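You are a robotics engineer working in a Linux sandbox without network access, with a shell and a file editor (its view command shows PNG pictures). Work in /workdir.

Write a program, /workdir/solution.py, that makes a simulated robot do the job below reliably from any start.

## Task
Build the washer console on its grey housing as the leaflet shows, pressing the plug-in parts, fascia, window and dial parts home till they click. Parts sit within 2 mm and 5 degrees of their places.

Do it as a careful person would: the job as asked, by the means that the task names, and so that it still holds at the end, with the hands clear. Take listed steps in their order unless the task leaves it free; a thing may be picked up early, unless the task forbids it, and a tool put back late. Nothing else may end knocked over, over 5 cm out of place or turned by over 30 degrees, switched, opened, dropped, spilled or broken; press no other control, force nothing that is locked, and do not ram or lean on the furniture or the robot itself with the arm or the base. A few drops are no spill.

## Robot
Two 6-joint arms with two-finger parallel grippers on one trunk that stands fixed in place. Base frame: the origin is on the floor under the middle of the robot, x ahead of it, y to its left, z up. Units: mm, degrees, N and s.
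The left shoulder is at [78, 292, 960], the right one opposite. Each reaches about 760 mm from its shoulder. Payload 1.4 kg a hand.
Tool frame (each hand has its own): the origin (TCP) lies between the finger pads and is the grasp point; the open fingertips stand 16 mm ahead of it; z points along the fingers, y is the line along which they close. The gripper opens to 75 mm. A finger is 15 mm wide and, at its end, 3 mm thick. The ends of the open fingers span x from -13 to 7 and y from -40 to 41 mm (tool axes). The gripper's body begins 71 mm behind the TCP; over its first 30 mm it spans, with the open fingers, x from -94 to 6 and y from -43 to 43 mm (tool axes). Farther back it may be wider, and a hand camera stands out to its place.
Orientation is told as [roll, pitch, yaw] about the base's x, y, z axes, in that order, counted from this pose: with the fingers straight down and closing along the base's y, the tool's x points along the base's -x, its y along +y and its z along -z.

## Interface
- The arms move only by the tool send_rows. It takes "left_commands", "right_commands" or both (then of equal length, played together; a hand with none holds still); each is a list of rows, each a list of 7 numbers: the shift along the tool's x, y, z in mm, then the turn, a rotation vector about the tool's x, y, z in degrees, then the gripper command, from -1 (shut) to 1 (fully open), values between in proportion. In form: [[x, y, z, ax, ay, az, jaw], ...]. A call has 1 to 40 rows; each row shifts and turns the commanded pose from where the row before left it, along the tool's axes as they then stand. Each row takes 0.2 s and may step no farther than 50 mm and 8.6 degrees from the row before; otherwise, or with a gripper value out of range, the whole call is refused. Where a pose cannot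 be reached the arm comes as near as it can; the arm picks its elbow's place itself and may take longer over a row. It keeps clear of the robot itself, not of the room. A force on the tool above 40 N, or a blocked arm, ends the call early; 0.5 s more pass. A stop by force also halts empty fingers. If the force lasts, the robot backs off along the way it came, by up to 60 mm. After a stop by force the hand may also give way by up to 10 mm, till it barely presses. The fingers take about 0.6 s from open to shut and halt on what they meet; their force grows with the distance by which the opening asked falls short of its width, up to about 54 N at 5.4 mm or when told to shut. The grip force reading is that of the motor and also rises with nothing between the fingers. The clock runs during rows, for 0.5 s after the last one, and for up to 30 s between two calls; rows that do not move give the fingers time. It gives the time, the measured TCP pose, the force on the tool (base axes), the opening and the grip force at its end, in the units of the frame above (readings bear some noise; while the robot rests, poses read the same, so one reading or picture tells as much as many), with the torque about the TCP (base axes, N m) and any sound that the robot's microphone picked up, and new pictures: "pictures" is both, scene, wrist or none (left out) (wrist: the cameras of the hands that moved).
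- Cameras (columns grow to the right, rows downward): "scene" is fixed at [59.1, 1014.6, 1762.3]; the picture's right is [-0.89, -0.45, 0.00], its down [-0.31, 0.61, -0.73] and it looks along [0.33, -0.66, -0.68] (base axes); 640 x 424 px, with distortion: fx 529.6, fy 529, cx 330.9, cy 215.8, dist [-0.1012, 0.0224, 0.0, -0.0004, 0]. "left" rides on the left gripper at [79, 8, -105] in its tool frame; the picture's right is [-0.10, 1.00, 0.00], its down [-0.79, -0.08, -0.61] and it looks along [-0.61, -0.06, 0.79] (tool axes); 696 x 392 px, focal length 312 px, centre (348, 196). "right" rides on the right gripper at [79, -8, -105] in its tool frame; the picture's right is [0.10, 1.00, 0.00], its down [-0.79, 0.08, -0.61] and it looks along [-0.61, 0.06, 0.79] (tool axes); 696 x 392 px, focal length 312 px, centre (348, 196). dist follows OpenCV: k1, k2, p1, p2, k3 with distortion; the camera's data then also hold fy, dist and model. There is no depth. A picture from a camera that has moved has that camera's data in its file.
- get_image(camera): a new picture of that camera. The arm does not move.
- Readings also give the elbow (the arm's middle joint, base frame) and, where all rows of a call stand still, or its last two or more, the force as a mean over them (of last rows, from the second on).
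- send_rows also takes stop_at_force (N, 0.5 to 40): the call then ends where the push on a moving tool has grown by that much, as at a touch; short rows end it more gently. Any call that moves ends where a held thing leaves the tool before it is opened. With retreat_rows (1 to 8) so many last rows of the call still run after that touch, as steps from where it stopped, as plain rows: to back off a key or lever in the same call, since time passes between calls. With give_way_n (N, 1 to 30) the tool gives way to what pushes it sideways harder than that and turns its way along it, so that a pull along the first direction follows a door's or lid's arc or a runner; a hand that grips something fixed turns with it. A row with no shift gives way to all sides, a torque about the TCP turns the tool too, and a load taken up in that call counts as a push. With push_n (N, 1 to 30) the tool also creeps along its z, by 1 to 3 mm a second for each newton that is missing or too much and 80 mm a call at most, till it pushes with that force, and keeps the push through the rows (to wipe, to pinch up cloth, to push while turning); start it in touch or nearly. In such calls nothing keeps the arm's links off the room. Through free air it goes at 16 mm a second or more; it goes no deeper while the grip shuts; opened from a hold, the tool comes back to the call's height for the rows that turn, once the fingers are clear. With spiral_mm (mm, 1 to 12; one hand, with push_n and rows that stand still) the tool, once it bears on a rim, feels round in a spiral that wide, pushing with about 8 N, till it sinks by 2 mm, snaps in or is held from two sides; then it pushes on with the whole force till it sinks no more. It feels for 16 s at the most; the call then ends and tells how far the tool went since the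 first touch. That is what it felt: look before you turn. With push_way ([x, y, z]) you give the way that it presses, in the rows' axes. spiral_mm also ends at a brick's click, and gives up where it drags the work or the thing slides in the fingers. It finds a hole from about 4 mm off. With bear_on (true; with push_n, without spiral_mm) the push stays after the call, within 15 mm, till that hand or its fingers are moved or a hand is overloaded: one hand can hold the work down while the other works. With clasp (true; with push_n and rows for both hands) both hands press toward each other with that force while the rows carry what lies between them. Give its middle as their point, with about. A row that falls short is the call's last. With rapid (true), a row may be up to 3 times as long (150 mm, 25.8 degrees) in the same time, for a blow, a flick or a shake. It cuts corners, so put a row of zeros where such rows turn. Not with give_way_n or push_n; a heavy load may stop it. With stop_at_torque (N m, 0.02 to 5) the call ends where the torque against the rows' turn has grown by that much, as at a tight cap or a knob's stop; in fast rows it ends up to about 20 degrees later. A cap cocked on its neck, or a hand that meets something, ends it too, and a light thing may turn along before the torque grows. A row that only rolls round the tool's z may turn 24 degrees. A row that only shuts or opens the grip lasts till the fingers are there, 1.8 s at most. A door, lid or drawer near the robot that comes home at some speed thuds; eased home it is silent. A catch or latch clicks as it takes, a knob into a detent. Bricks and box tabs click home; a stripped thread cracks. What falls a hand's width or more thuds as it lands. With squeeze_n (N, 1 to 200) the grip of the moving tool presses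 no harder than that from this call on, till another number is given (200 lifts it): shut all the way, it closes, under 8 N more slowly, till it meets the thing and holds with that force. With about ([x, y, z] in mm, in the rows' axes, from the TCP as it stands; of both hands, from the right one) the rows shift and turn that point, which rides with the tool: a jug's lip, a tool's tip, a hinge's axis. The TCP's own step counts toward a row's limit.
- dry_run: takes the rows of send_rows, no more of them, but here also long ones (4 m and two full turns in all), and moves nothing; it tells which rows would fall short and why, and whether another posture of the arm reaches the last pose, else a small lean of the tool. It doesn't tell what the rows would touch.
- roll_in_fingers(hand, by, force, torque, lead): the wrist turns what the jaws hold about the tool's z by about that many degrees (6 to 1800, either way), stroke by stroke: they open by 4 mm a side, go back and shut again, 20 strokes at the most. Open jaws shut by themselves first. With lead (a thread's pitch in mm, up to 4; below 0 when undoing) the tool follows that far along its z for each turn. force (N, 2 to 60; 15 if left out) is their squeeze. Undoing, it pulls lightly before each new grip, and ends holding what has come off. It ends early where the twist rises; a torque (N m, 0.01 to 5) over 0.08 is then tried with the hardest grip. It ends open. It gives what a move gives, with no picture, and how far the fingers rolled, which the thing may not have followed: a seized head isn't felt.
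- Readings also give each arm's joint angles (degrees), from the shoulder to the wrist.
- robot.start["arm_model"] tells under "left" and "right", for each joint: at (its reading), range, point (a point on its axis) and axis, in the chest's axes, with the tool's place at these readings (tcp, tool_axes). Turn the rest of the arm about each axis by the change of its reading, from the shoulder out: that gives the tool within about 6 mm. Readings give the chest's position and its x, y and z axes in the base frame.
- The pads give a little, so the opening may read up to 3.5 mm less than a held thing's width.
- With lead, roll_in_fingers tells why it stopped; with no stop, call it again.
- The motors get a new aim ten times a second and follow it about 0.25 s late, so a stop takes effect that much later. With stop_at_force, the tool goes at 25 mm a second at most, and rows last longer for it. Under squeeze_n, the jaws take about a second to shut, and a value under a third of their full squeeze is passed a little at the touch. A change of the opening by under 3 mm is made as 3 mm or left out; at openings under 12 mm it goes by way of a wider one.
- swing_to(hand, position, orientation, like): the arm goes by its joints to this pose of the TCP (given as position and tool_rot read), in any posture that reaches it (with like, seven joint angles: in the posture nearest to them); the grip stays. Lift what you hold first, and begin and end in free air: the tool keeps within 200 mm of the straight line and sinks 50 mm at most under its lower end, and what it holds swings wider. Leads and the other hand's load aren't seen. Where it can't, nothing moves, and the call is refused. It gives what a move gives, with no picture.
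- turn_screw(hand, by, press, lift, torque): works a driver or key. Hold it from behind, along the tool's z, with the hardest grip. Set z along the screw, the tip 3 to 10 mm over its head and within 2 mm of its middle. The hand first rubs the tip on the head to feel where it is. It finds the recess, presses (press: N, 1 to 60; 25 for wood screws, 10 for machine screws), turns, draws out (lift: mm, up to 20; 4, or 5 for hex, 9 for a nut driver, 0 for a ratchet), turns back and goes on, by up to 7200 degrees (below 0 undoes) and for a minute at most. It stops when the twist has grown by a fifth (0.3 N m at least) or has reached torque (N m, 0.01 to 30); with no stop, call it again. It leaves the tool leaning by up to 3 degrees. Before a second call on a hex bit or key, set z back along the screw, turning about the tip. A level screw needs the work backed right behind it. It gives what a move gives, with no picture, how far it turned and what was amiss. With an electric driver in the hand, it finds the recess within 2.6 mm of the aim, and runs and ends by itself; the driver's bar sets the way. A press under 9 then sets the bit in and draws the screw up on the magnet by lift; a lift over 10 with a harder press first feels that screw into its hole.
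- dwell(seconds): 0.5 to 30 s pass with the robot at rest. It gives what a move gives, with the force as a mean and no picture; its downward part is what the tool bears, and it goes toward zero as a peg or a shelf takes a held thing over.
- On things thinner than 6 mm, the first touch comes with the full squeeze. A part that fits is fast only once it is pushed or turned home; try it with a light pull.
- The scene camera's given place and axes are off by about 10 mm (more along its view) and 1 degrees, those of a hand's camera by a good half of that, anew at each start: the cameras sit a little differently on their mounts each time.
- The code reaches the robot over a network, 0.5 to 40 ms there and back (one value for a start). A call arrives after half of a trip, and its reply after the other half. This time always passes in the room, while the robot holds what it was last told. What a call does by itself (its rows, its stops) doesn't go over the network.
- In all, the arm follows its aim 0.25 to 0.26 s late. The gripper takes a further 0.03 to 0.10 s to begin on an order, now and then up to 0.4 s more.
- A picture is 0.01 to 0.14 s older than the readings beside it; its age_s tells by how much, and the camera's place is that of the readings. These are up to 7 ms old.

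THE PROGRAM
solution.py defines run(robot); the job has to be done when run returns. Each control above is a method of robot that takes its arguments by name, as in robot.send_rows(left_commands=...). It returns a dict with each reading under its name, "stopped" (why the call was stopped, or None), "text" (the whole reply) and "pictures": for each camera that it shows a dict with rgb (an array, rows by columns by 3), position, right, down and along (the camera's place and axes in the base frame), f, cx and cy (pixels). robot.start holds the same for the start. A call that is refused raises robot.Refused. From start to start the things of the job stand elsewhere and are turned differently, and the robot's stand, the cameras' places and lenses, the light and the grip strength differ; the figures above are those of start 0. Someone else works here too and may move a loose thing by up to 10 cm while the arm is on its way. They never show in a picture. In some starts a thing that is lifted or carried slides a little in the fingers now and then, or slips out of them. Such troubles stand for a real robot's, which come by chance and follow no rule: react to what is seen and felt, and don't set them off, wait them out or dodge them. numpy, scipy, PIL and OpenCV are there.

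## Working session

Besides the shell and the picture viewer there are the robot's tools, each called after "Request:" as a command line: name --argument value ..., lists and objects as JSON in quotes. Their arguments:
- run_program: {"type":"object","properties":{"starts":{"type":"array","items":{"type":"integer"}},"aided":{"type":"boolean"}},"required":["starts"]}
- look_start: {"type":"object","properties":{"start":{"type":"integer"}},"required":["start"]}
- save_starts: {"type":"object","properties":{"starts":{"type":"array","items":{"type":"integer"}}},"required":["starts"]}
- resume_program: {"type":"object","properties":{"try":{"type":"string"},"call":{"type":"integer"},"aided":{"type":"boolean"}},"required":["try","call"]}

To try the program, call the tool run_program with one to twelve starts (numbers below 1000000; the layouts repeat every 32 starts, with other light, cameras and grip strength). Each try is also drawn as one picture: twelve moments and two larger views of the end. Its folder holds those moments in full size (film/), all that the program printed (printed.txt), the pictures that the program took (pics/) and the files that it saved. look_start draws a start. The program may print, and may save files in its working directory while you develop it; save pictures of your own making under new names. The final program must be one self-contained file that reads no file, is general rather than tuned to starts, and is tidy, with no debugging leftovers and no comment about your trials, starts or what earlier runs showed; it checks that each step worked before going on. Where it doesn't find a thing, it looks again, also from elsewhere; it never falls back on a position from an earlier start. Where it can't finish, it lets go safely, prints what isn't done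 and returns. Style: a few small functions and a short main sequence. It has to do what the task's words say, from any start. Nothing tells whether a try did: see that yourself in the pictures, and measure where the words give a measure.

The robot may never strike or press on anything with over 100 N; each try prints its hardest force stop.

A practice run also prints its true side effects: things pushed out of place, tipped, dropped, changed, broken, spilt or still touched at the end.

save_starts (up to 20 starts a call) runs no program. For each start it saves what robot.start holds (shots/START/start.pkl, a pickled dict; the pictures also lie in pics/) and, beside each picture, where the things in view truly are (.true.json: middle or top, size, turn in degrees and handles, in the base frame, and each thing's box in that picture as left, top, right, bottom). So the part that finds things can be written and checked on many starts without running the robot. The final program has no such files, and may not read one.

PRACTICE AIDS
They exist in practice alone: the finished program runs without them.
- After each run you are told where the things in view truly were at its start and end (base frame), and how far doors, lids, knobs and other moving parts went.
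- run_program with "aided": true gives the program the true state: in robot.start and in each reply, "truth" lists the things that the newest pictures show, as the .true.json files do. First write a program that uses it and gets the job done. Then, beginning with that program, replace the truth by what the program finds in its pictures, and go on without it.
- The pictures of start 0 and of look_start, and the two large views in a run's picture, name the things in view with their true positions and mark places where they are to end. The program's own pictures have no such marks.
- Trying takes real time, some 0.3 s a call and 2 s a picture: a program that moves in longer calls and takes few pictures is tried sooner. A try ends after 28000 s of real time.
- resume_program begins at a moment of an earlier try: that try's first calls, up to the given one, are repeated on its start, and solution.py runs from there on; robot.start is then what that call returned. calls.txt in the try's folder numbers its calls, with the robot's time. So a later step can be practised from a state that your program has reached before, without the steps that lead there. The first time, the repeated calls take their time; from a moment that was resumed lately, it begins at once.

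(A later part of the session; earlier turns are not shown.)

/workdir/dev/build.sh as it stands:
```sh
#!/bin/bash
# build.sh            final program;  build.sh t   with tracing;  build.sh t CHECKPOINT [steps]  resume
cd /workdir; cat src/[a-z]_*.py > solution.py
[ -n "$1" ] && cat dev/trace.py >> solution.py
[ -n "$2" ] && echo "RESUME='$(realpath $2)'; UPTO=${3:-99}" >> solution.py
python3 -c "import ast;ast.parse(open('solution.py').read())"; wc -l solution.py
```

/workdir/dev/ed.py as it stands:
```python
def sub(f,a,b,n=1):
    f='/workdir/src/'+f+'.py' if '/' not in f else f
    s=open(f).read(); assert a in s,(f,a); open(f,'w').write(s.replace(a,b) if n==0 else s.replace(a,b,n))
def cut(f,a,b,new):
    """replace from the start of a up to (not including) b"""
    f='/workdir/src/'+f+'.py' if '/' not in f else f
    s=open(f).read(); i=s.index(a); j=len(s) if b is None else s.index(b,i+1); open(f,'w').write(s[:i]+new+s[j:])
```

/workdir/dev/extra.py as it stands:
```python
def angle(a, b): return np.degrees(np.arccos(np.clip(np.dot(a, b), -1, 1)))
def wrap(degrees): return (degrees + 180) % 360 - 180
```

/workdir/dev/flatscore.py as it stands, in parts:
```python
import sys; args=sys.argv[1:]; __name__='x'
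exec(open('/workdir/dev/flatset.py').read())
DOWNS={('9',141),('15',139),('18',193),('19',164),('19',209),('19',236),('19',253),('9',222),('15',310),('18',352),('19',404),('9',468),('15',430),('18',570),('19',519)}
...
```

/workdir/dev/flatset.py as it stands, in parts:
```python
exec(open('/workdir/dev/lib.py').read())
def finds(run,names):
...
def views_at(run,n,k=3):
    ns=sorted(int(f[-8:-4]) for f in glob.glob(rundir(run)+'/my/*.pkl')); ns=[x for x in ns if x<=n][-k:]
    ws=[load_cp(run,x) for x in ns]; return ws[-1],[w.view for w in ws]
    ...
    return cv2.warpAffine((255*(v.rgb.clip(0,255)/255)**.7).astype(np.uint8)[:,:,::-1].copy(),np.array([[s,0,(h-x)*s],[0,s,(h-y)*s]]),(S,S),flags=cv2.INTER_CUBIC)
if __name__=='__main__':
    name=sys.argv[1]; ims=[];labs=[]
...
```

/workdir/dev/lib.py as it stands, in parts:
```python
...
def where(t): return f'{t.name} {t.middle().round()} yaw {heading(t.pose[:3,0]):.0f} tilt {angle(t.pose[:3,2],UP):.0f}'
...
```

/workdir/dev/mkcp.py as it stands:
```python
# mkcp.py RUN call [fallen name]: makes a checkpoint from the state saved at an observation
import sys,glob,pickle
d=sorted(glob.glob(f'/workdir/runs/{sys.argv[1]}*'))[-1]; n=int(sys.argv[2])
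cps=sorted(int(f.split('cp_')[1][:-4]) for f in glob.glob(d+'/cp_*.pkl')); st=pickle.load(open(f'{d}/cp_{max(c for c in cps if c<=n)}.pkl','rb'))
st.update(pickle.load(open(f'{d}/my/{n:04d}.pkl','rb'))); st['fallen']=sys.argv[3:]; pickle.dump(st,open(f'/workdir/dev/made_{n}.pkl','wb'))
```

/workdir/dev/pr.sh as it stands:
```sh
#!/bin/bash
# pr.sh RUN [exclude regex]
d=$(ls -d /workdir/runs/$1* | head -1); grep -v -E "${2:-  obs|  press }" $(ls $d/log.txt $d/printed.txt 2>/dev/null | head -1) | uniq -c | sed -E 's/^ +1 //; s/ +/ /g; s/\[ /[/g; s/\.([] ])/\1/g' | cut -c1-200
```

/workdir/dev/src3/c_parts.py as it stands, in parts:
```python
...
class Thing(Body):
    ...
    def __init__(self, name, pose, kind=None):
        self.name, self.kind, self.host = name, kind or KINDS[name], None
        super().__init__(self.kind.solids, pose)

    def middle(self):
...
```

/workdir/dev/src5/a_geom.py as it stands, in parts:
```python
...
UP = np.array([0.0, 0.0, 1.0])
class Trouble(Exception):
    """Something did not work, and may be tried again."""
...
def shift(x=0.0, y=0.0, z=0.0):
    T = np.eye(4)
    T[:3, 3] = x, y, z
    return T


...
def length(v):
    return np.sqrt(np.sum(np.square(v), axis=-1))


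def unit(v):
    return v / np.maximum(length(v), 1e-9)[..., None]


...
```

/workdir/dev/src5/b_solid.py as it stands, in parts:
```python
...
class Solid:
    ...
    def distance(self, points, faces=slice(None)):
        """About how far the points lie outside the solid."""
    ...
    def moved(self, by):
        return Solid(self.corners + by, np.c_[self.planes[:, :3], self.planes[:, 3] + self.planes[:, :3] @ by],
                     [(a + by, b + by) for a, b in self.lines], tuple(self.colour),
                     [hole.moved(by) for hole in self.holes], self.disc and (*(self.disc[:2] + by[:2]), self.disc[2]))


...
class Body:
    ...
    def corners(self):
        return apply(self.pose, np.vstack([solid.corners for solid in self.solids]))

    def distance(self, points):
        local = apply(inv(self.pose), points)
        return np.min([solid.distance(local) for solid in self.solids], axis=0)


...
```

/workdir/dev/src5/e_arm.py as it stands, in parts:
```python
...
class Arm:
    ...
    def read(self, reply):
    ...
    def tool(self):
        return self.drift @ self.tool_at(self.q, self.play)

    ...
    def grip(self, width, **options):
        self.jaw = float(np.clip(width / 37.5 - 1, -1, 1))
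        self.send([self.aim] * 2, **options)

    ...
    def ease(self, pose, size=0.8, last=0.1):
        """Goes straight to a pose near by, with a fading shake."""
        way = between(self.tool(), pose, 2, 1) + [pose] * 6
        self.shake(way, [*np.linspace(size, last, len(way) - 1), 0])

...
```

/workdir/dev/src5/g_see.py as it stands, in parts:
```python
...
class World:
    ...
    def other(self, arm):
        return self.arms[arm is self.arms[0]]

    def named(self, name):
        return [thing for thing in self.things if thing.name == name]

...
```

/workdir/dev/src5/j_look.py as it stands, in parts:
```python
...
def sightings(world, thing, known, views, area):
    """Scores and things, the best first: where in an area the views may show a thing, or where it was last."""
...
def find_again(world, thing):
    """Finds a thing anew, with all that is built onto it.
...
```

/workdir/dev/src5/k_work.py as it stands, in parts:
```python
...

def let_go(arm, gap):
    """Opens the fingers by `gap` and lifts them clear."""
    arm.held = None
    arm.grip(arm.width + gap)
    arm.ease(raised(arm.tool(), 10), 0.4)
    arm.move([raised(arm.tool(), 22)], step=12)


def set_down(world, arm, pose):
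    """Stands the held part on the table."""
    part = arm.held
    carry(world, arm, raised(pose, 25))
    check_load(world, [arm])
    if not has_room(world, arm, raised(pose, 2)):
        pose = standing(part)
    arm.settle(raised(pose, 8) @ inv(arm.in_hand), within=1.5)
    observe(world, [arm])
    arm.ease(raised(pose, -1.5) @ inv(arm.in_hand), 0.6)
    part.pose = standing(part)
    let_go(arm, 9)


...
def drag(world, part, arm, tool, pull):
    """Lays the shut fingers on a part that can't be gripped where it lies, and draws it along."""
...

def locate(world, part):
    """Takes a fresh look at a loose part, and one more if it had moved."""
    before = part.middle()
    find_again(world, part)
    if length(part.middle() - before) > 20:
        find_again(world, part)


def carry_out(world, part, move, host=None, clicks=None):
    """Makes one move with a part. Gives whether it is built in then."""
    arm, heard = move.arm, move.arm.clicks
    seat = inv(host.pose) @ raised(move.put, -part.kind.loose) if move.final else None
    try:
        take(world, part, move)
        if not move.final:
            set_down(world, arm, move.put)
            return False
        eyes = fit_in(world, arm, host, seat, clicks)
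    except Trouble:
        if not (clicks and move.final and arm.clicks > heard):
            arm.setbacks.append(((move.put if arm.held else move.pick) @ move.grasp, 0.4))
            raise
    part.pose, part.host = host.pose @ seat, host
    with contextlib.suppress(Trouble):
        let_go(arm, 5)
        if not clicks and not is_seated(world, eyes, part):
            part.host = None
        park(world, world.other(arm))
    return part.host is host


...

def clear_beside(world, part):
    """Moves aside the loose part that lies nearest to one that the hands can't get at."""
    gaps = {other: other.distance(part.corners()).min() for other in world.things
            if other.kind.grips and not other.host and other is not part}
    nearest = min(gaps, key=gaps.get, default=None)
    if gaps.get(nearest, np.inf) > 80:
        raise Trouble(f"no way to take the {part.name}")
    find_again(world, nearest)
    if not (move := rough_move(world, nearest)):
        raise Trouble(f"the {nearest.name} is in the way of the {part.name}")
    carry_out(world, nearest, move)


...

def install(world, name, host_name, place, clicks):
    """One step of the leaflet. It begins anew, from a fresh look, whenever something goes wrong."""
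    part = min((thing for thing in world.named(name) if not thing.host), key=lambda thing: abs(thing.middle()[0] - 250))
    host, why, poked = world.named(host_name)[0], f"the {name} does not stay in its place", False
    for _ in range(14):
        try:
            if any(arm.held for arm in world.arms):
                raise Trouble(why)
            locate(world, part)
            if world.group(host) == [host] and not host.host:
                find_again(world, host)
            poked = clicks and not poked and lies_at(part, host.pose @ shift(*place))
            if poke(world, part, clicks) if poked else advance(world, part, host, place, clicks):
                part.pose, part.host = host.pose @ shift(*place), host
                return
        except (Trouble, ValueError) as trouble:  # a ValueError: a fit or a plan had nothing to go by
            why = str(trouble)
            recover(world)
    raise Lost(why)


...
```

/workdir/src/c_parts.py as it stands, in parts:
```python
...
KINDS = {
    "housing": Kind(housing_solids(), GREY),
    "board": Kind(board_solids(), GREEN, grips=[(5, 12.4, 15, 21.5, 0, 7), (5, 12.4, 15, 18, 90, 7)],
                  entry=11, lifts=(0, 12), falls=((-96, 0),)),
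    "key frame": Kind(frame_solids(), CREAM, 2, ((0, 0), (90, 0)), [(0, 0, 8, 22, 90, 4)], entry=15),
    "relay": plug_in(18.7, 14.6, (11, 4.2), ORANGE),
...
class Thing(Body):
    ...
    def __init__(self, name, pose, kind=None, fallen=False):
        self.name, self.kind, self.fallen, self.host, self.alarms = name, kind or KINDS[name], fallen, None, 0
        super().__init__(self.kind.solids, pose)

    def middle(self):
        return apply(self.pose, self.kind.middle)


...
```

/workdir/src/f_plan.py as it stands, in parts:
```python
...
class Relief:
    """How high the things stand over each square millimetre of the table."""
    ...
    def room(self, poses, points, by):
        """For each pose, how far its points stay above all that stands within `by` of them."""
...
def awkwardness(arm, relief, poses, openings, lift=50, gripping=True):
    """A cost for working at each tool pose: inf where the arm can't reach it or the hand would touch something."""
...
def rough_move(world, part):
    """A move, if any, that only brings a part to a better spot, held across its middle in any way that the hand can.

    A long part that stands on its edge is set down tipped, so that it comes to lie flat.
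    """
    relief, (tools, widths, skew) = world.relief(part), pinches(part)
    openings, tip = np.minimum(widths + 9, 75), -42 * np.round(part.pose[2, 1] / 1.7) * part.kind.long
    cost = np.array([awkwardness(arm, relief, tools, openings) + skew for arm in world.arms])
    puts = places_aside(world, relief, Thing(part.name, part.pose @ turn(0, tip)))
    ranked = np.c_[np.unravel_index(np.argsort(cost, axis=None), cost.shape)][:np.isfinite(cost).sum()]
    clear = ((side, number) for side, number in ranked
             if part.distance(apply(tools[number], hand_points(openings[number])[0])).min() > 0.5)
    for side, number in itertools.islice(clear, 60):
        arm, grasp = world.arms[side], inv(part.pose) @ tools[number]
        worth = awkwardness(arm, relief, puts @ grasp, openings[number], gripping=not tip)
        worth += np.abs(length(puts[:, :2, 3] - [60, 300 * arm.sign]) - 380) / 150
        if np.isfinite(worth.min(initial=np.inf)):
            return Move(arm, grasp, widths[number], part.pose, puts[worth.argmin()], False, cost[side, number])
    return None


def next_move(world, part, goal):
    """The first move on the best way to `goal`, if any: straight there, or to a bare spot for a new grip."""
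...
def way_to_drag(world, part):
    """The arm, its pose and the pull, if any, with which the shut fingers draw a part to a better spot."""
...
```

```bash
cd /workdir; cat src/e_arm*; cat src/g_see*
```

```text
# ---------------------------------------------------------------- the arms

LOW, HIGH = np.array([-148, -88, -999, -88, 2, -118]), np.array([173, 118, 175, 88, 178, 118])
FOREARM = np.hypot(245, 60)
STRAIGHT = np.degrees(np.arctan2(60, 245))  # what the elbow reads when the arm is stretched out
DOWN = np.diag([-1.0, 1, -1, 1])
WRIST_TO_TCP = np.array([44, 0, 166.3])
NARROW = -0.8  # the jaw command with which the fingers hide least
PLAY = 0.11  # degrees, in the first joint
STIFFNESS = np.array([80, 80, 80, 10, 10, 10])  # N m per radian
SAG = np.array([1.46, 2.8, 2.3, 10])  # degrees per metre of lever
SHAKE = np.array([0.6, 1, -1, 1.2, 1.2, 1.2])


def links(sign, q):
    """The frames of shoulder, elbow, wrist, hand and tool. `sign` is 1 for the left arm, -1 for the right."""
    q = np.moveaxis(q, -1, 0)
    shoulder = shift(60, 300 * sign, 960) @ turn(2, -sign * q[0]) @ shift(20) @ turn(1, q[1])
    elbow = shoulder @ shift(z=264) @ turn(1, q[2] - 90)
    wrist = elbow @ shift(245, 0, 60) @ turn(1, q[3] - 90)
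    hand = wrist @ shift(z=-74) @ turn(0, sign * (q[4] - 90)) @ turn(2, sign * q[5])
    return np.array([shoulder, elbow, wrist, hand, hand @ DOWN @ shift(*WRIST_TO_TCP)])


def joints(sign, poses, longest=None):
    """The joint angles for tool poses. Where these are too far, the elbow comes out more than straight.

    With `longest`, the wrist comes as near as it can without going farther than that from the shoulder.
    """
    R = poses[..., :3, :3]
    x, y, z = np.moveaxis(poses[..., :3, 3] - R @ WRIST_TO_TCP - [60, 300 * sign, 960], -1, 0)
    way = np.arctan2(y, x)
    c, s, M = np.cos(way)[..., None], np.sin(way)[..., None], R * [-1, 1, -1]
    ahead, across = c * M[..., 0, :] + s * M[..., 1, :], c * M[..., 1, :] - s * M[..., 0, :]
    pitch = np.arctan2(ahead[..., 2], M[..., 2, 2])
    out, up = np.hypot(x, y) - 20 + 74 * np.sin(pitch), z + 74 * np.cos(pitch)
    far = np.clip(np.hypot(out, up), 30, longest or 263.999 + FOREARM)
    shoulder = np.arctan2(out, up) - np.arccos((264 ** 2 + far ** 2 - FOREARM ** 2) / (2 * 264 * far))
    elbow = np.arccos((far ** 2 - 264 ** 2 - FOREARM ** 2) / (2 * 264 * FOREARM))
    elbow = elbow + np.radians(STRAIGHT + (0 if longest else far - np.hypot(out, up)))
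    return np.degrees(np.stack([-sign * way, shoulder, elbow, pitch - shoulder - elbow + np.pi,
                                np.pi / 2 - sign * np.arcsin(across[..., 2].clip(-1, 1)),
                                sign * np.arctan2(across[..., 0], across[..., 1])], -1))


def usual_mount(sign):
    """The camera's pose in the tool's frame."""
    right, down = np.array([-0.0975 * sign, 0.9952, 0.001]), np.array([-0.7872, -0.077 * sign, -0.6118])
    T = shift(79, 8 * sign, -105)
    T[:3, :3] = Rotation.from_matrix(np.c_[right, down, np.cross(right, down)]).as_matrix()
    return T


def between(a, b, step, degrees):
    """Poses on the straight way from a to b, no farther apart than `step` and `degrees`."""
    way = untwist(inv(a) @ b)
    count = int(np.ceil(max(length(way[:3]) / step, length(way[3:]) / degrees, 1e-9)))
    return [a @ twist(way * (i + 1) / count) for i in range(count)]


class Arm:
    """One arm. Its methods take and give true poses: `flaws` turns them into the poses that the robot reads.

    The flaws are the six joints' offsets, more sag in the wrist, and the shift and pitch of the arm's foot.
    `drift` is what the pictures add to them near the place where the hand works.
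    """

    def __init__(self, robot, side):
        self.robot, self.side, self.sign = robot, side, 1 if side == "left" else -1
        self.flaws, self.play, self.q, self.mount = np.zeros(11), 0.0, None, usual_mount(self.sign)
        self.held, self.in_hand, self.gripped = None, None, 0  # the load, its pose in the tool's frame and its width
        self.view, self.clicks, self.drift = None, 0, np.eye(4)
        self.setbacks = []  # tool poses at which something went wrong, and how much to shun each
        self.read(robot.start)
        self.aim, self.jaw = self.told, 1.0

    def read(self, reply):
        self.reply, self.width = reply, reply[self.side + "_grip_width"]
        self.told = shift(*reply[self.side + "_position"])
        self.told[:3, :3] = Rotation.from_euler("xyz", reply[self.side + "_tool_rot"], degrees=True).as_matrix()
        self.told = self.told @ DOWN
        before, self.q = self.q, joints(self.sign, self.told)
        if before is not None:
            self.play = np.clip(self.play + before[0] - self.q[0], -PLAY, PLAY)
        if self.held:
            self.held.pose = self.tool() @ self.in_hand

    def bend(self, q):
        """By how much the true joint angles differ from their readings."""
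        frames = links(self.sign, q)[:, :3]
        axes = [frames[0, :, 1]] * 3 + [self.sign * frames[2, :, 0]]
        lever = np.sum(np.cross(UP, frames[3:, :, 3].mean(0) - frames[:4, :, 3]) * axes, 1) / 1000
        return self.flaws[:6] + np.r_[0, -0.3 * np.eye(4)[1] + (SAG + self.flaws[6] * np.eye(4)[2]) * lever, 0]

    def stand(self):
        """How the whole arm is displaced. The readings hide most of what the wrist's offsets do to the TCP."""
        pitch, roll, spin = self.flaws[3:6]
        hidden = [1.7 + 4.25 * pitch, self.sign * (0.5 - 1.1 * roll + 0.55 * spin), 0.4 - 0.55 * pitch]
        foot = shift(60, 300 * self.sign, 960)
        return foot @ shift(*(hidden + self.flaws[7:10])) @ turn(1, self.flaws[10] - 0.9) @ inv(foot)

    def tool_at(self, q, play):
        return self.stand() @ links(self.sign, q + self.bend(q) + [play, 0, 0, 0, 0, 0])[-1]

    def tool(self):
        return self.drift @ self.tool_at(self.q, self.play)

    def as_told(self, pose):
        q = joints(self.sign, inv(self.drift @ self.stand()) @ pose, 514.5)
        return links(self.sign, q - self.bend(q - self.bend(q)))[-1]

    def call(self, control, aims, **options):
        """Hands the robot the rows that lead through poses as it reads them. Gives its reply."""
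        rows = [[*map(float, untwist(inv(a) @ b)), self.jaw] for a, b in itertools.pairwise([self.aim, *aims])]
        try:
            return control(**{self.side + "_commands": rows}, **options)
        except self.robot.Refused as refusal:
            raise Trouble(f"the {self.side} arm refused a move") from refusal

    def send(self, aims, step=40, **options):
        """Moves through poses as the robot reads them."""
        poses = [pose for a, b in itertools.pairwise([self.aim, *aims]) for pose in between(a, b, step, 8)]
        for some in (poses[first:first + 40] for first in range(0, len(poses), 40)):
            self.read(self.call(self.robot.send_rows, some, **options))
            self.clicks += any(sound in str(self.reply.get("heard")) for sound in ("click", "snap"))
            short = re.search(r"out of reach.*?row (\d+)", self.reply["text"])
            self.aim = self.told if self.reply["stopped"] else some[int(short[1]) - 1 if short else -1]
            if self.reply["stopped"] or short:
                raise Trouble(self.reply["stopped"] or "a pose is out of reach")
            if self.has_lost_load():
                raise Trouble(f"the {self.held.name} has slipped out")

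    def has_lost_load(self):
        return self.held and self.width < 0.7 * self.gripped - 1

    def can_follow(self, poses):
        aims = [self.as_told(pose) for pose in poses[::-1 - len(poses) // 40][::-1]]
        return "short" not in self.call(self.robot.dry_run, aims)["text"]

    def move(self, poses, step=40, **options):
        self.send([self.as_told(pose) for pose in poses], step, **options)

    def glide(self, poses):
        """Moves fast, but starts, turns and stops softly, so that the arm does not swing."""
        stations = [self.aim, *map(self.as_told, poses)]
        aims = [aim for a, b in itertools.pairwise(stations) for aim in between(a, b, 38, 7.6)]
        for some in np.array_split(np.array(aims), 1 + len(aims) // 36):
            angles = joints(self.sign, np.array([self.aim] * 2 + [*some] + [some[-1]] * 2))
            smooth = ndimage.convolve1d(angles, np.array([1, 2, 3, 2, 1]) / 9, axis=0, mode="nearest")
            self.send([links(self.sign, q)[-1] for q in smooth], step=45)
        if length((self.told - self.aim)[:3, 3]) > 12:
            self.settle(poses[-1], within=4)

    def grip(self, width, **options):
        self.jaw = float(np.clip(width / 37.5 - 1, -1, 1))
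        self.send([self.aim] * 2, **options)

    def shake(self, poses, sizes):
        """Moves through the poses with a small shake, which frees the joints from their friction."""
        angles = joints(self.sign, np.array([self.as_told(pose) for pose in poses]))
        shaken = [links(self.sign, q + SHAKE * size * (-1) ** i)[-1] for i, (q, size) in enumerate(zip(angles, sizes))]
        self.send(shaken, step=30)
        self.play = 0.0
        self.read(self.reply)

    def ease(self, pose, size=0.8, last=0.1):
        """Goes straight to a pose near by, with a fading shake."""
        way = between(self.tool(), pose, 2, 1) + [pose] * 6
        self.shake(way, [*np.linspace(size, last, len(way) - 1), 0])

    def settle(self, pose, within=0.8, size=0.9, tries=3):
        """Comes to rest at a pose in free air, and learns how far from its aim the arm rests there."""
        for _ in range(tries):
            self.ease(pose, size)
            self.aim = self.aim @ twist(0.7 * untwist(inv(self.aim) @ self.told))
            if length((self.tool() - pose)[:3, 3] * [1, 1, 0.6]) < within:
                break

    def pressing(self, pose, point, force):
        """What to ask for, so that the soft arm at `pose` presses down on `point` with `force`.

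        Where a plumb push would bend the arm too far, the push slants a little away from the shoulder.
        """
        q, local = joints(self.sign, self.as_told(pose)), apply(inv(pose), point)
        at = np.array([apply(links(self.sign, q + d)[-1], local) for d in np.eye(7, 6) * 0.1])
        lever, outward = (at[:6] - at[6]) / np.radians(100), turn(2, -self.sign * q[0])[:3, 0]
        for slant in np.linspace(0, 0.3, 7):
            aim = links(self.sign, q + np.degrees(force * lever @ (slant * outward - UP) / STIFFNESS))[-1]
            if length((aim - pose)[:3, 3]) < 95:
                break
        return aim

    def press(self, pose, point, most=31):
        """Presses harder and harder till something clicks, and lets up softly. Gives whether it clicked."""
        clicks = self.clicks
        with contextlib.suppress(Trouble):
            for force in np.unique(np.minimum((8, 14, 19, 24, 28, 31), most)):
                self.send([self.pressing(pose, point, force)], step=7)
                if self.clicks > clicks:
                    break
        self.send([self.pressing(pose, point, force * share) for share in (0.3, 0.15, 0.05, 0.01, 0)], step=15)
        return self.clicks > clicks

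    def look(self, fresh=True):
        """Takes a picture once the arm is at rest, or the one that came with the last reading."""
        if fresh:
            self.send([self.aim], pictures="wrist")
        view = View(self.reply["pictures"][self.side])
        view.arm, view.q, view.play, view.width = self, self.q, self.play, self.width
        self.view = view
        self.place(view)
        return view

    def place(self, view):
        """Works out where the camera was for one of its views."""
        view.pose = self.drift @ self.tool_at(view.q, view.play) @ self.mount
        view.riders = [Body(finger_solids(view.width) + PALM[:1], inv(self.mount))]

    def hand(self):
        return Body(finger_solids(self.width) + PALM, self.tool())

    def balls(self, pose):
        """Centres and radii of balls that cover the arm and its load, with the tool at `pose`."""
        shoulder, elbow, wrist, hand, _ = links(self.sign, joints(self.sign, inv(self.stand()) @ pose))[:, :3, 3]
        centres = np.vstack([np.linspace(shoulder, elbow, 4), np.linspace(elbow, wrist, 6), [hand],
                             apply(pose, [(-44, 0, -85), (-20, 0, -30), (0, 0, 5), (83, 0, -120), (30, 0, -135)])])
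        radii = [55] * 4 + [50] * 6 + [50, 75, 35 + self.width / 3, 14 + self.width / 2, 30, 35]
        load = apply(pose @ self.in_hand, skin(self.held.solids[:1], 60)) if self.held else np.zeros((0, 3))
        return np.vstack([centres, load]), np.r_[radii, np.full(len(load), 25)]

    def gap(self, pose, other, other_pose=None):
        """How far the arm, with its tool at `pose`, stays from the other one."""
        (mine, r), (theirs, s) = self.balls(pose), other.balls(other.tool() if other_pose is None else other_pose)
        return np.min(length(mine[:, None] - theirs) - r[:, None] - s)


# ---------------------------------------------------------------- keeping track of the things

HAND_DOUBT = np.array([1.5, 1.5, 1.5, 0.3, 0.3, 0.3])
GRIP_DOUBT = np.array([1.2, 0.4, 0.8, 1, 3, 1])


class World:
    """The arms, the things, and where the table has been seen bare."""

    def __init__(self, robot):
        self.arms = [Arm(robot, side) for side in ("left", "right")]
        self.things, self.table, self.bare = [], np.zeros(CELLS, bool), np.zeros(CELLS, bool)

    def other(self, arm):
        return self.arms[arm is self.arms[0]]

    def named(self, name):
        return [thing for thing in self.things if thing.name == name]

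    def relief(self, without):
        return Relief([thing for thing in self.things if thing is not without])

    def group(self, thing):
        """A thing and all that is built onto it."""
        return [thing] + [each for part in self.things if part.host is thing for each in self.group(part)]

    def freedom(self, thing):
        """How a thing may differ from what is known of it."""
        for arm in self.arms:
            if arm.held is thing:
                return Free([thing], GRIP_DOUBT, arm.tool())
        seated = np.r_[0.3, 0.3, 0.4, np.full(3, 10 / thing.kind.radius)]
        return Free(self.group(thing), seated if thing.host else lying_doubt(thing), shift(*thing.middle()))


def lying_doubt(thing):
    swing = 60 / thing.kind.radius
    if thing.name == "board":
        return np.array([2, 2, 2, 3, 3, swing])
    if thing.corners()[:, 2].min() > TABLE + 5:
        return np.array([2, 2, 2, 0.7, 0.7, swing])
    return np.array([2, 2, 0.1, swing / 10, swing / 10, swing])


def in_sight(view, thing, far=600):
    points = apply(thing.pose, thing.kind.skin)
    return np.any(view.shows(view.project(points), -10) & (length(points - view.pose[:3, 3]) < far))


def outlines_in(view, things, hands=()):
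    seen = [thing for thing in things if in_sight(view, thing)]
    bodies = seen + list(hands)
    outlines = [Outline(view, body, [other for other in bodies if other is not body] + [ROBOT]) for body in bodies]
    return [outline for outline in outlines if len(outline.local) > 3]


def observe(world, arms, depths=(0,)):
    """Takes a picture with each arm, and fits the hands and the things in sight. Gives the outlines.

    A camera tells distance poorly, so the fit may set out from several `depths` along the first one's line of sight.
    """
    views, hands = [arm.look() for arm in arms], [Body(finger_solids(arm.width), arm.tool()) for arm in arms]
    things = [thing for thing in world.things if not thing.kind.rough]
    before, fits = {body: body.pose for body in views + hands + things}, []
    for depth in depths:
        set_poses(before)
        frees = [Free([view, hand] + [arm.held] * bool(arm.held), HAND_DOUBT, hand.pose)
                 for arm, view, hand in zip(arms, views, hands)]
        frees += [world.freedom(thing) for thing in things if any(in_sight(view, thing) for view in views)]
        for body in frees[0].owners:
            body.pose = shift(*depth * unit((before[hands[0]] - before[views[0]])[:3, 3])) @ body.pose
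        for reaches in ((8, 6), (5, 4), (3, 2, 2)):
            outlines = [outline for view, own in zip(views, hands)
                        for outline in outlines_in(view, things, [hand for hand in hands if hand is not own])]
            fit(outlines, frees, reaches)
        fits.append((support(outlines) - 0.005 * bool(depth), {body: body.pose for body in before}, outlines))
    _, poses, outlines = max(fits, key=lambda each: each[0])
    set_poses(poses)
    for arm, hand in zip(arms, hands):
        arm.drift = hand.pose @ inv(arm.tool_at(arm.q, arm.play))
        if arm.held:
            arm.in_hand = inv(hand.pose) @ arm.held.pose
    return outlines


def set_poses(poses):
    for body, pose in poses.items():
        body.pose = pose


def support(outlines, thing=None):
    """How well the pictures bear out that a thing, or all in sight, is where it is thought to be, from 0 to 1."""
    own = [outline for outline in outlines if thing in (None, outline.body)]
    return sum(outline.support() * len(outline.local) for outline in own) / (4 + sum(len(o.local) for o in own))


def refit(views, thing, doubt, frame, others):
    """Fits one thing to the edges in some views. Gives its support."""
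    near = [body for body in others
            if not isinstance(body, Thing) or length(body.middle() - thing.middle()) < body.kind.radius + 80]
    free = Free([thing], doubt, frame)
    for reaches in ((5, 4, 3), (3, 2, 2)):
        outlines = [Outline(view, thing, near) for view in views]
        fit(outlines, [free], reaches)
    return support(outlines, thing)


def best_guess(world, arms, thing, guesses, doubt, frame):
    """Fits a thing to the arms' last views from each guess. Keeps the best, favouring the first; gives its support."""
    others = [other for other in world.things if other is not thing] + [arm.hand() for arm in arms[1:] and arms]
    fits = []
    for thing.pose in guesses:
        fits.append((refit([arm.view for arm in arms], thing, doubt, frame, others) - 0.05 * bool(fits), thing.pose))
    found, thing.pose = max(fits, key=lambda pair: pair[0])
    return found
```

```bash
cd /workdir; diff -r dev/src5 src; sed -n 1,30p src/a_geom.py
```

```text
diff -r dev/src5/c_parts.py src/c_parts.py
25a26
>     tips: tilts in which it may be let go, to topple a step nearer to upright
35c36
<                  rough=False, lifts=(0,), vague=1, falls=()):
---
>                  rough=False, lifts=(0,), vague=1, falls=(), tips=()):
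49,51c50,55
<         tilts = [turn(1, y) @ turn(0, x) @ shift(*-self.middle) for x, y in (*rests, *falls)]
<         self.all_rests = [shift(z=-apply(tilt, corners)[:, 2].min()) @ tilt for tilt in tilts]
<         self.rests = self.all_rests[:len(rests)]
---
>         self.rests, self.falls, self.tips = ([self.tilted(x, y) for x, y in tilts] for tilts in (rests, falls, tips))
> 
>     def tilted(self, x, y):
>         """Its pose on level ground at the origin."""
>         pose = turn(1, y) @ turn(0, x) @ shift(*-self.middle)
>         return raised(pose, -Body(self.solids, pose).corners()[:, 2].min())
100c104,110
<     return Kind(solids, colour, 2, ((90, 0), (0, 0), (0, 90), (180, 0)), grips, entry=5.3)
---
>     return Kind(solids, colour, 2, ((90, 0), (0, 0), (0, 90), (180, 0)), grips, entry=5.3, tips=((112, 0),))
> 
> 
> def lid(solids, colour, turns, grips, vague=1, falls=((90, 0),)):
>     """A flat part with a short spigot under it."""
>     return Kind(solids, colour, turns, grips=grips, entry=3, loose=1.5, vague=vague,
>                 falls=falls, tips=((90, 0), (55, 0)))
122c132
<                    entry=5.3),
---
>                    entry=5.3, tips=((108, 0),)),
124,125c134,135
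<                     [(0, 0, 12, 50, 0, 4), (0, 0, 12, 50, 0, 2), (0, 0, 12, 24, 90, 4), (0, 0, 12, 24, 90, 2)],
<                     entry=6, vague=1.5),
---
>                     [(0, 0, 12, 50, 0, 4), (0, 0, 12, 50, 0, 2), (0, 0, 12, 24, 90, 4), (0, 0, 12, 24, 90, 2),
>                      (0, 0, 9, 50, 0, 1.9)], entry=6, vague=1.5, tips=((100, 0), (-100, 0))),
134,138c144,148
<     "window": Kind([box(0, 0, 57.7, 33.4, 3, 8.4, HAZY), hull(box(0, 0, 52.4, 27.9, 0, 3).corners, [], SMOKED)],
<                    DARK, 2, grips=[(0, 0, 6, 34, 90, 2), (0, 0, 6, 58, 0, 2)], entry=3, loose=1.5, vague=2),
<     "bezel": Kind([tube(44.6, 24.4, 3, 8.4, MIRROR), tube(30, 24.4, 0, 3, MIRROR),
<                    cone(44.8, 41.3, 8.4, 10.6, CHROME, [disc(0, 0, 24.4, -50, 10.6)])],
<                   CHROME, ROUND, grips=[(0, 0, 6.5, 45, 0, 3), (0, 0, 6.5, 45, 0, 2)], entry=3, loose=1.5, vague=1.3),
---
>     "window": lid([box(0, 0, 57.7, 33.4, 3, 8.4, HAZY), hull(box(0, 0, 52.4, 27.9, 0, 3).corners, [], SMOKED)],
>                   DARK, 2, [(0, 0, 6, 34, 90, 2), (0, 0, 6, 58, 0, 2)], vague=2),
>     "bezel": lid([tube(44.6, 24.4, 3, 8.4, MIRROR), tube(30, 24.4, 0, 3, MIRROR),
>                   cone(44.8, 41.3, 8.4, 10.6, CHROME, [disc(0, 0, 24.4, -50, 10.6)])],
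>                  CHROME, ROUND, [(0, 0, 6.5, 45, 0, 3), (0, 0, 6.5, 45, 0, 2)], vague=1.3),
140,142c150,153
<                  ((0, 0), (90, 0), (180, 0)), [(0, 0, 12, 34, 0, 5)], entry=10),
<     "cap": Kind([disc(0, 0, 29.2, 3, 8.7, NAVY), disc(0, 0, 21, 0, 3, NAVY), cone(29.2, 26, 8.7, 10.5, NAVY)],
<                 NAVY, ROUND, grips=[(0, 0, 6.5, 29, 0, 3), (0, 0, 6.5, 29, 0, 2)], entry=3, loose=1.5),
---
>                  ((0, 0), (90, 0), (180, 0)), [(0, 0, 12, 34, 0, 5), (0, 0, 8, 34, 0, 3)], entry=10, tips=((102, 0),)),
>     "cap": lid([disc(0, 0, 29.2, 3, 8.7, NAVY), disc(0, 0, 21, 0, 3, NAVY), cone(29.2, 26, 8.7, 10.5, NAVY)],
>                NAVY, ROUND, [(0, 0, 6.5, 29, 0, 3), (0, 0, 6.5, 29, 0, 2), (0, 0, 4.5, 29, 0, 1.9)],
>                falls=((90, 0), (180, 0))),
diff -r dev/src5/f_plan.py src/f_plan.py
207c207
<     levels = [raised(rest, TABLE) for rest in kind.rests]
---
>     levels = [raised(rest, TABLE) for rest in kind.rests + kind.tips * bool(part.pose[2, 2] < 0.5)]
diff -r dev/src5/i_find.py src/i_find.py
155c155
<              for rest in (kind.all_rests if sought.fallen else kind.rests) if scans
---
>              for rest in kind.rests + kind.falls * sought.fallen if scans
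"""Builds the washer console as its leaflet shows.

Every part has a small solid model. The hand cameras fit these models to the edges in their pictures,
which gives where the hand, what it holds and the work truly are. Units: mm, N and degrees.
"""
import collections
import contextlib
import functools
import itertools
import re

import cv2
import numpy as np
from scipy import ndimage
from scipy.spatial import ConvexHull
from scipy.spatial.transform import Rotation

TABLE = 740.0
UP = np.array([0.0, 0.0, 1.0])


class Trouble(Exception):
    """Something did not work, and may be tried again."""


class Lost(Exception):
    """The job can't be finished."""


# ---------------------------------------------------------------- poses (4 x 4 matrices)
```

```bash
cd /workdir; cp -r src dev/src6; cat > /tmp/e1.py <<'EOF'
exec(open('/workdir/dev/ed.py').read())
cut('k_work','def let_go','def set_down','''def let_go(arm, gap):
    """Opens the fingers by `gap` and lifts them clear, square to their closing line."""
    arm.held = None
    arm.grip(arm.width + gap)
    away = unit(UP - arm.tool()[2, 1] * arm.tool()[:3, 1])
    arm.ease(shift(*10 * away) @ arm.tool(), 0.4)
    arm.move([shift(*22 * away) @ arm.tool()], step=12)


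''')
cut('k_work','def locate','def carry_out','')
cut('k_work','def clear_beside','def install','''def neighbour(world, part):
    """The nearest loose part, if any lies close to a part."""
    gaps = {other: other.distance(part.corners()).min() for other in world.things
            if other.kind.grips and not other.host and other is not part}
    return min((other for other in gaps if gaps[other] < 80), key=gaps.get, default=None)


def move_aside(world, part):
    find_again(world, part)
    if not (move := rough_move(world, part)):
        raise Trouble(f"the {part.name} is in the way")
    carry_out(world, part, move)


def locate(world, part):
    """Takes a fresh look at a loose part, and one more if it had moved. One that fell may lie under the fascia."""
    before, fascia = part.middle(), world.named("fascia")[0]
    try:
        find_again(world, part)
    except Lost:
        if not part.fallen or part is fascia or fascia.host:
            raise
        move_aside(world, fascia)
        find_again(world, part)
    if length(part.middle() - before) > 20:
        find_again(world, part)


def advance(world, part, host, place, clicks):
    """Brings a part one move nearer to its place, or clears the way to it. Gives whether it is built in then."""
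    move, near = next_move(world, part, host.pose @ shift(*place)), neighbour(world, part)
    way = (not move or move.cost > 6) and way_to_drag(world, part)
    if not move and near and (part.dragged or not way):
        part.dragged = False
        move_aside(world, near)
    elif way:
        part.dragged = True
        drag(world, part, *way)
    elif move:
        return carry_out(world, part, move, host, clicks)
    else:
        raise Trouble(f"no way to take the {part.name}")
    return False


''')
sub('c_parts','''        self.name, self.kind, self.fallen, self.host, self.alarms = name, kind or KINDS[name], fallen, None, 0
''','''        self.name, self.kind, self.host = name, kind or KINDS[name], None
        self.fallen, self.dragged, self.alarms = fallen, False, 0
''')
sub('c_parts',"entry=5.3, tips=((108, 0),)),","entry=5.3, falls=((57, 0),), tips=((108, 0),)),")
sub('f_plan','''    ranked = np.c_[''','''    same_spot = Relief([part]).room(puts, part.kind.surface, 20) < -3
    ranked = np.c_[''')
sub('f_plan','''        worth = awkwardness(arm, relief, puts @ grasp, openings[number], gripping=not tip)
''','''        worth = awkwardness(arm, relief, puts @ grasp, openings[number], gripping=not tip) + same_spot
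''')
EOF
python3 /tmp/e1.py; dev/build.sh t; dev/pr.sh 061_start26 | awk '$1>=985 && $1<=1110' | head -60; ls runs/061_start26/cp_*; ls runs | tail -8
```

```text
2383 solution.py
 986 # snap 
 987 PRESS True
 990 CHECKPOINT DONE capacitor cpu 300 real 1131 mem 627
 999 found buzzer [656 4 748] yaw 0 tilt 0 moved 0.4 1 best 0.56
 999 MOVE buzzer right w 14 cost 0.5 final leans 45 45
1005 there edges 0.68 share 0.88 moved [-0.1 0.6 -0 ]
1013 there edges 0.50 share 0.81 moved [0.2 -0.9 -0 ]
1016 shut 12.70
1018 taken w 12.70 in hand [-0.2 0 -0.1 -0.1 -2.3 -0.1]
1020 DROP buzzer row 6 of 16 at [533 85 798] tilt 4
1021 TROUBLE the buzzer has slipped out
1023 TROUBLE the buzzer has slipped out
1025 recovered
1106 SWEEP 18
runs/061_start26/cp_1232.pkl
runs/061_start26/cp_1359.pkl
runs/061_start26/cp_1438.pkl
runs/061_start26/cp_1543.pkl
runs/061_start26/cp_1661.pkl
runs/061_start26/cp_170.pkl
runs/061_start26/cp_1742.pkl
runs/061_start26/cp_1879.pkl
runs/061_start26/cp_1968.pkl
runs/061_start26/cp_2061.pkl
runs/061_start26/cp_2183.pkl
runs/061_start26/cp_2279.pkl
runs/061_start26/cp_2392.pkl
runs/061_start26/cp_2510.pkl
runs/061_start26/cp_2630.pkl
runs/061_start26/cp_514.pkl
runs/061_start26/cp_599.pkl
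runs/061_start26/cp_62.pkl
runs/061_start26/cp_870.pkl
runs/061_start26/cp_990.pkl
060_start15
060_start18
060_start19
060_start9
061_start12
061_start2
061_start26
061_start7
```

```bash
cd /workdir; dev/pr.sh 061_start26 | awk '$1>=200 && $1<=330' | head -60; dev/pr.sh 061_start7 | awk '$1>=700 && $1<=840' | head -40
```

```text
 200 TROUBLE the key frame has slipped out
 201 TROUBLE the key frame has slipped out
 204 recovered
 214 found key frame [532 277 752] yaw -97 tilt 140 moved 56.7 140 best 0.67
 214 truth [532.0, 278.0, 752.0] yaw -97.00 tilt 40
 224 found key frame [532 277 752] yaw -97 tilt 140 moved 0.4 0 best 0.65
 224 truth [532.0, 278.0, 752.0] yaw -97.00 tilt 40
 224 MOVE key frame left w 28 cost 0.3 via [352 522] tilt 140 leans 35 35
 228 there edges 0.75 share 0.88 moved [0.1 -0.3 -0 ]
 236 there edges 0.69 share 0.90 moved [0 -0.2 0 ]
 239 shut 11.80
 240 TROUBLE the key frame is not in the fingers
 243 recovered
 253 found key frame [534 275 750] yaw 98 tilt 93 moved 3.1 126 best 0.34
 253 truth [534.0, 275.0, 751.0] yaw -82.00 tilt 90
 253 MOVE key frame left w 12 cost -0.4 via [364 521] tilt 51 leans 5 42
 258 there edges 0.63 share 0.96 moved [-0.2 0.1 0 ]
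 264 there edges 0.61 share 0.94 moved [0 0.2 0 ]
 267 shut 11.80
 269 taken w 11.80 in hand [0.1 0.2 0.8 -0.1 3.3 0.4]
 272 guess 0.77 [0.1 1 -0 -0.2 0 0.8]
 273 load [0.2 0.1 -1.5 0.5 -0.7 -0.3] sup 0.78 base 0.00 w 11.80
 290 found key frame [379 523 751] yaw -80 tilt 90 moved 9.8 140 best 0.38
 290 truth [378.0, 523.0, 751.0] yaw -80.00 tilt 90
 290 MOVE key frame left w 12 cost -0.7 via [335 519] tilt 48 leans 0 42
 294 there edges 0.67 share 0.98 moved [0.4 -1.2 0 ]
 302 there edges 0.72 share 0.96 moved [-0.1 0.1 0 ]
 305 shut 11.80
 307 taken w 11.80 in hand [0.2 0.1 -1.5 -0.5 2.8 0.2]
 310 guess 0.74 [-0.1 0.5 0.1 -0.4 0.1 -0.7]
 310 load [-0 0.2 -0.2 -0.4 -0.1 -0.2] sup 0.71 base 0.00 w 11.80
 328 found key frame [328 531 751] yaw -141 tilt 90 moved 9.4 42 best 0.29
 328 truth [327.0, 530.0, 751.0] yaw -141.00 tilt 90
 328 MOVE key frame left w 12 cost -0.7 via [335 519] tilt 48 leans 0 42
 700 # snap 
 701 PRESS True
 704 CHECKPOINT DONE capacitor cpu 273 real 915 mem 627
 714 found buzzer [364 114 748] yaw 14 tilt 0 moved 0.1 0 best 0.52
 714 MOVE buzzer left w 14 cost 0.0 final leans 15 15
 718 there edges 0.48 share 0.87 moved [0.3 -0.1 -0 ]
 724 there edges 0.44 share 0.85 moved [0 0.1 -0 ]
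 726 shut 12.70
 728 taken w 12.70 in hand [-1.5 0 -0.7 -0.1 -0.9 0.1]
 730 DROP buzzer row 23 of 32 at [515 129 800] tilt 1
 731 TROUBLE the buzzer has slipped out
 732 TROUBLE the buzzer has slipped out
 735 recovered
 815 SWEEP 18
 833 LOST buzzer the buzzer can't be found
 835 recovered
```

```bash
cd /workdir; ls runs/061_start26/my/*.pkl | awk -F/ '{print $NF}' | awk -F. '$1>=1015 && $1<=1040 || $1>=240 && $1<=260' | tr '\n' ' '; dev/pr.sh 061_start26 | awk '$1>=1106 && $1<=1240' | head -30; cat > /tmp/t1.py <<'EOF'
import re
exec(open('/workdir/dev/lib.py').read().replace("if __name__","if 0 and __name__"))
exec(open('/workdir/dev/flatset.py').read().split("if __name__")[0].split("\n",1)[1])
w,V=views_at('061_start7',745,3)
b=w.named('buzzer')[0]; b.fallen=True; print(where(b))
known=[t for t in w.things if t is not b]
area=b.middle()[:2]+np.array([[-1],[1]])*(30+b.kind.radius)
for s,t in sightings(w,b,known,V,area)[:6]: print(round(s,2),where(t))
area=b.middle()[:2]+np.array([[-1],[1]])*(160+b.kind.radius)
print('wide')
for s,t in sightings(w,b,known,V,area)[:6]: print(round(s,2),where(t))
EOF
OMP_NUM_THREADS=1 python3 /tmp/t1.py
```

```text
0246.pkl 0250.pkl 0253.pkl 0258.pkl 1018.pkl 1030.pkl 1034.pkl 1037.pkl 1040.pkl 1106 SWEEP 18
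1138 LOST buzzer the buzzer can't be found
1141 recovered
1152 found display [350 405 746] yaw 125 tilt 22 moved 1.5 0 best 0.65
1152 MOVE display left w 24 cost 0.8 final leans 22 0
1157 there edges 0.80 share 0.82 moved [-0.4 0.2 0 ]
1164 there edges 0.75 share 0.79 moved [0.3 0 -0 ]
1166 shut 23.20
1168 taken w 23.20 in hand [-0.2 -0 0.6 -0.4 0.1 -0.2]
1170 # stopped in row 11 (left hand): the held thing left the tool; the commanded pose is now the measured one
1170 DROP display row 20 of 39 at [384 351 785] tilt 19
1171 TROUBLE the display has slipped out
1172 TROUBLE the display has slipped out
1175 recovered
1185 found display [373 361 746] yaw 84 tilt 22 moved 15.5 11 best 0.60
1185 truth [371.0, 362.0, 746.0] yaw 84.00 tilt 22
1185 MOVE display left w 24 cost 1.3 final leans 22 0
1190 there edges 0.75 share 0.83 moved [-0.2 0.2 0 ]
1196 there edges 0.75 share 0.80 moved [0.1 0.1 0 ]
1198 shut 23.20
1200 taken w 23.20 in hand [0.9 0.1 0.5 0 0.1 -0.1]
1205 watcher [82.6 -294.7 128.6]
1207 guess 0.55 [0 -0 -0 -0.1 -0 -0 ]
1207 load [-0.1 0.1 0.2 0.2 -0.3 0 ] sup 0.54 base 0.60 w 23.20
1219 lined [0.9 -0.7 0.5 -0 0.1 -0.3]
1222 misfit is_in_mouth [0.3 1.2] [-0.1 0.2 1.1 0.3 -0 -0.1]
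1228 # snap 
1229 PRESS True
1232 CHECKPOINT DONE display cpu 398 real 1433 mem 706
buzzer [515. 124. 770.] yaw -105 tilt 1
0.18 buzzer [513. 121. 769.] yaw 68 tilt 87
0.18 buzzer [513. 121. 769.] yaw 68 tilt 86
0.18 buzzer [513. 121. 769.] yaw 68 tilt 87
0.18 buzzer [513. 121. 769.] yaw 68 tilt 86
0.14 buzzer [515. 123. 769.] yaw -105 tilt 1
0.13 buzzer [517. 121. 767.] yaw -100 tilt 28
wide
0.18 buzzer [513. 121. 769.] yaw 68 tilt 87
0.18 buzzer [513. 121. 769.] yaw 68 tilt 87
0.15 buzzer [516. 118. 767.] yaw -110 tilt 26
0.15 buzzer [515. 121. 768.] yaw -105 tilt 1
```

```bash
cd /workdir; python3 dev/mkcp.py 061_start26 1030 buzzer; python3 dev/mkcp.py 061_start26 253 "key frame"; dev/build.sh t dev/made_253.pkl 1; head -3 runs/061_start26/calls.txt
```

```text
2384 solution.py
1 0.5 s dry_run
2 7.4 s send_rows
3 7.6 s dry_run
```

Request:
resume_program --try "061_start26" --call 253

```text
start 26: the program ran to its end; ended at 739 s after 87 calls; force stops 0; side effects: none; picture: runs/062_start26/film.png
truly, at the start (base frame, mm): console housing middle [478.0, 121.0, 749.0], turned -90.0 degrees; circuit board middle [378.0, 87.0, 763.0], turned -89.0 degrees; key frame middle [562.0, 396.0, 746.0], turned -97.0 degrees; red push key middle [291.0, 53.0, 755.0], turned 133.0 degrees; blue push key middle [307.0, 247.0, 755.0], turned -50.0 degrees; grey push key middle [268.0, 236.0, 755.0], turned 117.0 degrees; grey push key middle [324.0, 148.0, 755.0], turned -9.0 degrees; grey push key middle [306.0, 94.0, 755.0], turned -179.0 degrees; green push key middle [348.0, 305.0, 755.0], turned 102.0 degrees; light ring middle [302.0, -182.0, 751.0], turned 164.0 degrees; console fascia middle [570.0, 118.0, 756.0], turned -93.0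 degrees; relay middle [414.0, 504.0, 747.0], turned 180.0 degrees; relay middle [468.0, 514.0, 747.0], turned -61.0 degrees; film capacitor middle [648.0, 400.0, 745.0], turned -125.0 degrees; buzzer middle [656.0, 5.0, 748.0], turned -12.0 degrees; time display middle [349.0, 405.0, 746.0], turned 125.0 degrees
truly, at the end (base frame, mm): console housing middle [450.0, 86.0, 749.0], turned -90.0 degrees; circuit board middle [450.0, 86.0, 759.0], turned -90.0 degrees; key frame middle [439.0, 149.0, 756.0], turned -90.0 degrees; red push key middle [291.0, 53.0, 755.0], turned 133.0 degrees; blue push key middle [307.0, 247.0, 755.0], turned -50.0 degrees; grey push key middle [268.0, 236.0, 755.0], turned 117.0 degrees; grey push key middle [324.0, 148.0, 755.0], turned -9.0 degrees; grey push key middle [306.0, 94.0, 755.0], turned -179.0 degrees; green push key middle [348.0, 305.0, 755.0], turned 102.0 degrees; light ring middle [302.0, -182.0, 751.0], turned 164.0 degrees; console fascia middle [576.0, 118.0, 756.0], turned -95.0 degrees; relay middle [414.0, 504.0, 747.0], turned 180.0 degrees; relay middle [468.0, 514.0, 747.0], turned -61.0 degrees; film capacitor middle [648.0, 400.0, 745.0], turned -125.0 degrees; display window middle [479.0, -188.0, 754.0], turned -91.0 degrees; dial bezel middle [413.0, -306.0, 745.0], turned 112.0 degrees
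cpu 27 real 255 mem 248;
```

```bash
cd /workdir; dev/pr.sh 062_start26 | head -40; dev/build.sh t dev/made_1030.pkl 1
```

```text
 263 found key frame [534 275 751] yaw 98 tilt 91 moved 2.8 127 best 0.34
 263 MOVE key frame left w 12 cost -0.4 via [364 521] tilt 49 leans 0 42
 267 there edges 0.67 share 0.97 moved [0.1 -0.4 0 ]
 274 there edges 0.65 share 0.94 moved [0 0.1 0 ]
 276 shut 11.80
 278 taken w 11.80 in hand [-0.2 0.2 -0.9 -0.4 4.3 0.1]
 281 guess 0.76 [0.3 1.4 -0 -0 0 1.7]
 282 load [-0.2 -0 -1.9 -0 -2.6 -0.2] sup 0.77 base 0.00 w 11.80
 299 found key frame [361 521 746] yaw 99 tilt 0 moved 10.9 49 best 0.64
 299 MOVE key frame left w 22 cost 0.0 final leans 0 0
 303 there edges 0.73 share 0.93 moved [-0.2 0.2 0 ]
 309 there edges 0.72 share 0.91 moved [0.3 -0.2 0 ]
 312 shut 21.70
 314 taken w 21.70 in hand [-0.7 0.1 -0.8 0.4 0.1 -0 ]
 318 watcher [-240.3 -0.9 217.2]
 320 guess 0.69 [-0 -0 -0 -0.1 0 -0 ]
 320 load [-0.2 -0.1 0.3 -0.3 -0.2 -0.1] sup 0.69 base 0.62 w 21.70
 323 lined [-0.6 -0.9 -0.2 -0.3 0.1 -0.2]
 327 lined [-0.2 -0.8 -2.4 -0.2 -0 0.2]
 330 misfit fit_in [0.5 0.5] [0.5 0.1 0.3 -0 0.1 -0.1]
 335 guess 0.81 [0 -0 0 -0.1 -0 -0 ]
 335 misfit is_seated [0.4 0.2] [0.4 -0.1 0.1 -0.1 -0.1 -0 ]
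 338 CHECKPOINT DONE key frame cpu 27 real 253 mem 248
2384 solution.py
```

Request:
resume_program --try "061_start26" --call 1030

```text
start 26: the program crashed; ended at 2472 s after 4593 calls; force stops 6, the hardest at 47 N; side effects: none; picture: runs/063_start26/film.png
truly, at the start (base frame, mm): console housing middle [478.0, 121.0, 749.0], turned -90.0 degrees; circuit board middle [378.0, 87.0, 763.0], turned -89.0 degrees; key frame middle [562.0, 396.0, 746.0], turned -97.0 degrees; red push key middle [291.0, 53.0, 755.0], turned 133.0 degrees; blue push key middle [307.0, 247.0, 755.0], turned -50.0 degrees; grey push key middle [268.0, 236.0, 755.0], turned 117.0 degrees; grey push key middle [324.0, 148.0, 755.0], turned -9.0 degrees; grey push key middle [306.0, 94.0, 755.0], turned -179.0 degrees; green push key middle [348.0, 305.0, 755.0], turned 102.0 degrees; light ring middle [302.0, -182.0, 751.0], turned 164.0 degrees; console fascia middle [570.0, 118.0, 756.0], turned -93.0 degrees; relay middle [414.0, 504.0, 747.0], turned 180.0 degrees; relay middle [468.0, 514.0, 747.0], turned -61.0 degrees; film capacitor middle [648.0, 400.0, 745.0], turned -125.0 degrees; buzzer middle [656.0, 5.0, 748.0], turned -12.0 degrees; time display middle [349.0, 405.0, 746.0], turned 125.0 degrees
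truly, at the end (base frame, mm): console housing middle [449.0, 86.0, 749.0], turned -90.0 degrees; circuit board middle [450.0, 85.0, 759.0], turned -90.0 degrees; key frame middle [370.0, 525.0, 751.0], turned -80.0 degrees; red push key middle [311.0, 57.0, 747.0], turned 115.0 degrees; blue push key middle [307.0, 247.0, 755.0], turned -50.0 degrees; grey push key middle [271.0, 215.0, 747.0], turned -168.0 degrees; grey push key middle [324.0, 148.0, 755.0], turned -9.0 degrees; grey push key middle [311.0, 113.0, 747.0], turned 165.0 degrees; green push key middle [348.0, 305.0, 755.0], turned 102.0 degrees; console fascia middle [576.0, 118.0, 756.0], turned -95.0 degrees; relay middle [414.0, 504.0, 747.0], turned 180.0 degrees; relay middle [468.0, 514.0, 747.0], turned -61.0 degrees; film capacitor middle [648.0, 400.0, 745.0], turned -125.0 degrees; buzzer middle [655.0, 5.0, 748.0], turned -14.0 degrees; time display middle [349.0, 405.0, 746.0], turned 125.0 degrees; display window middle [479.0, -187.0, 754.0], turned -90.0 degrees
cpu 381 real 1913 mem 221; 1033 a pose is out of reach; 1336 a pose is out of reach
Traceback (most recent call last):
  File "solution.py", line 2208, in locate
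    find_again(world, part)
    ~~~~~~~~~~^^^^^^^^^^^^^
  File "solution.py", line 2307, in g
    r=f(*a,**k)
  File "solution.py", line 1904, in find_again
    raise Lost(f"the {thing.name} can't be found")
<run_path>.Lost: the buzzer can't be found

During handling of the above exception, another exception occurred:

Traceback (most recent call last):
  File "solution.py", line 2378, in run
    try: _run(spy) if not RESUME else _resume(spy)
                                      ~~~~~~~^^^^^
  File "solution.py", line 2382, in _resume
    for step in STEPS[sum(t.host is not None for t in w.things):][:UPTO]: install(w,*step)
                                                                          ~~~~~~~^^^^^^^^^
  File "solution.py", line 2307, in g
    r=f(*a,**k)
  File "solution.py", line 2243, in install
    locate(world, part)
    ~~~~~~^^^^^^^^^^^^^
  File "solution.py", line 2212, in locate
    move_aside(world, fascia)
    ~~~~~~~~~~^^^^^^^^^^^^^^^
  File "solution.py", line 2198, in move_aside
    find_again(world, part)
    ~~~~~~~~~~^^^^^^^^^^^^^
  File "solution.py", line 2307, in g
    r=f(*a,**k)
  File "solution.py", line 1904, in find_again
    raise Lost(f"the {thing.name} can't be found")
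<run_path>.Lost: the fascia can't be found
```

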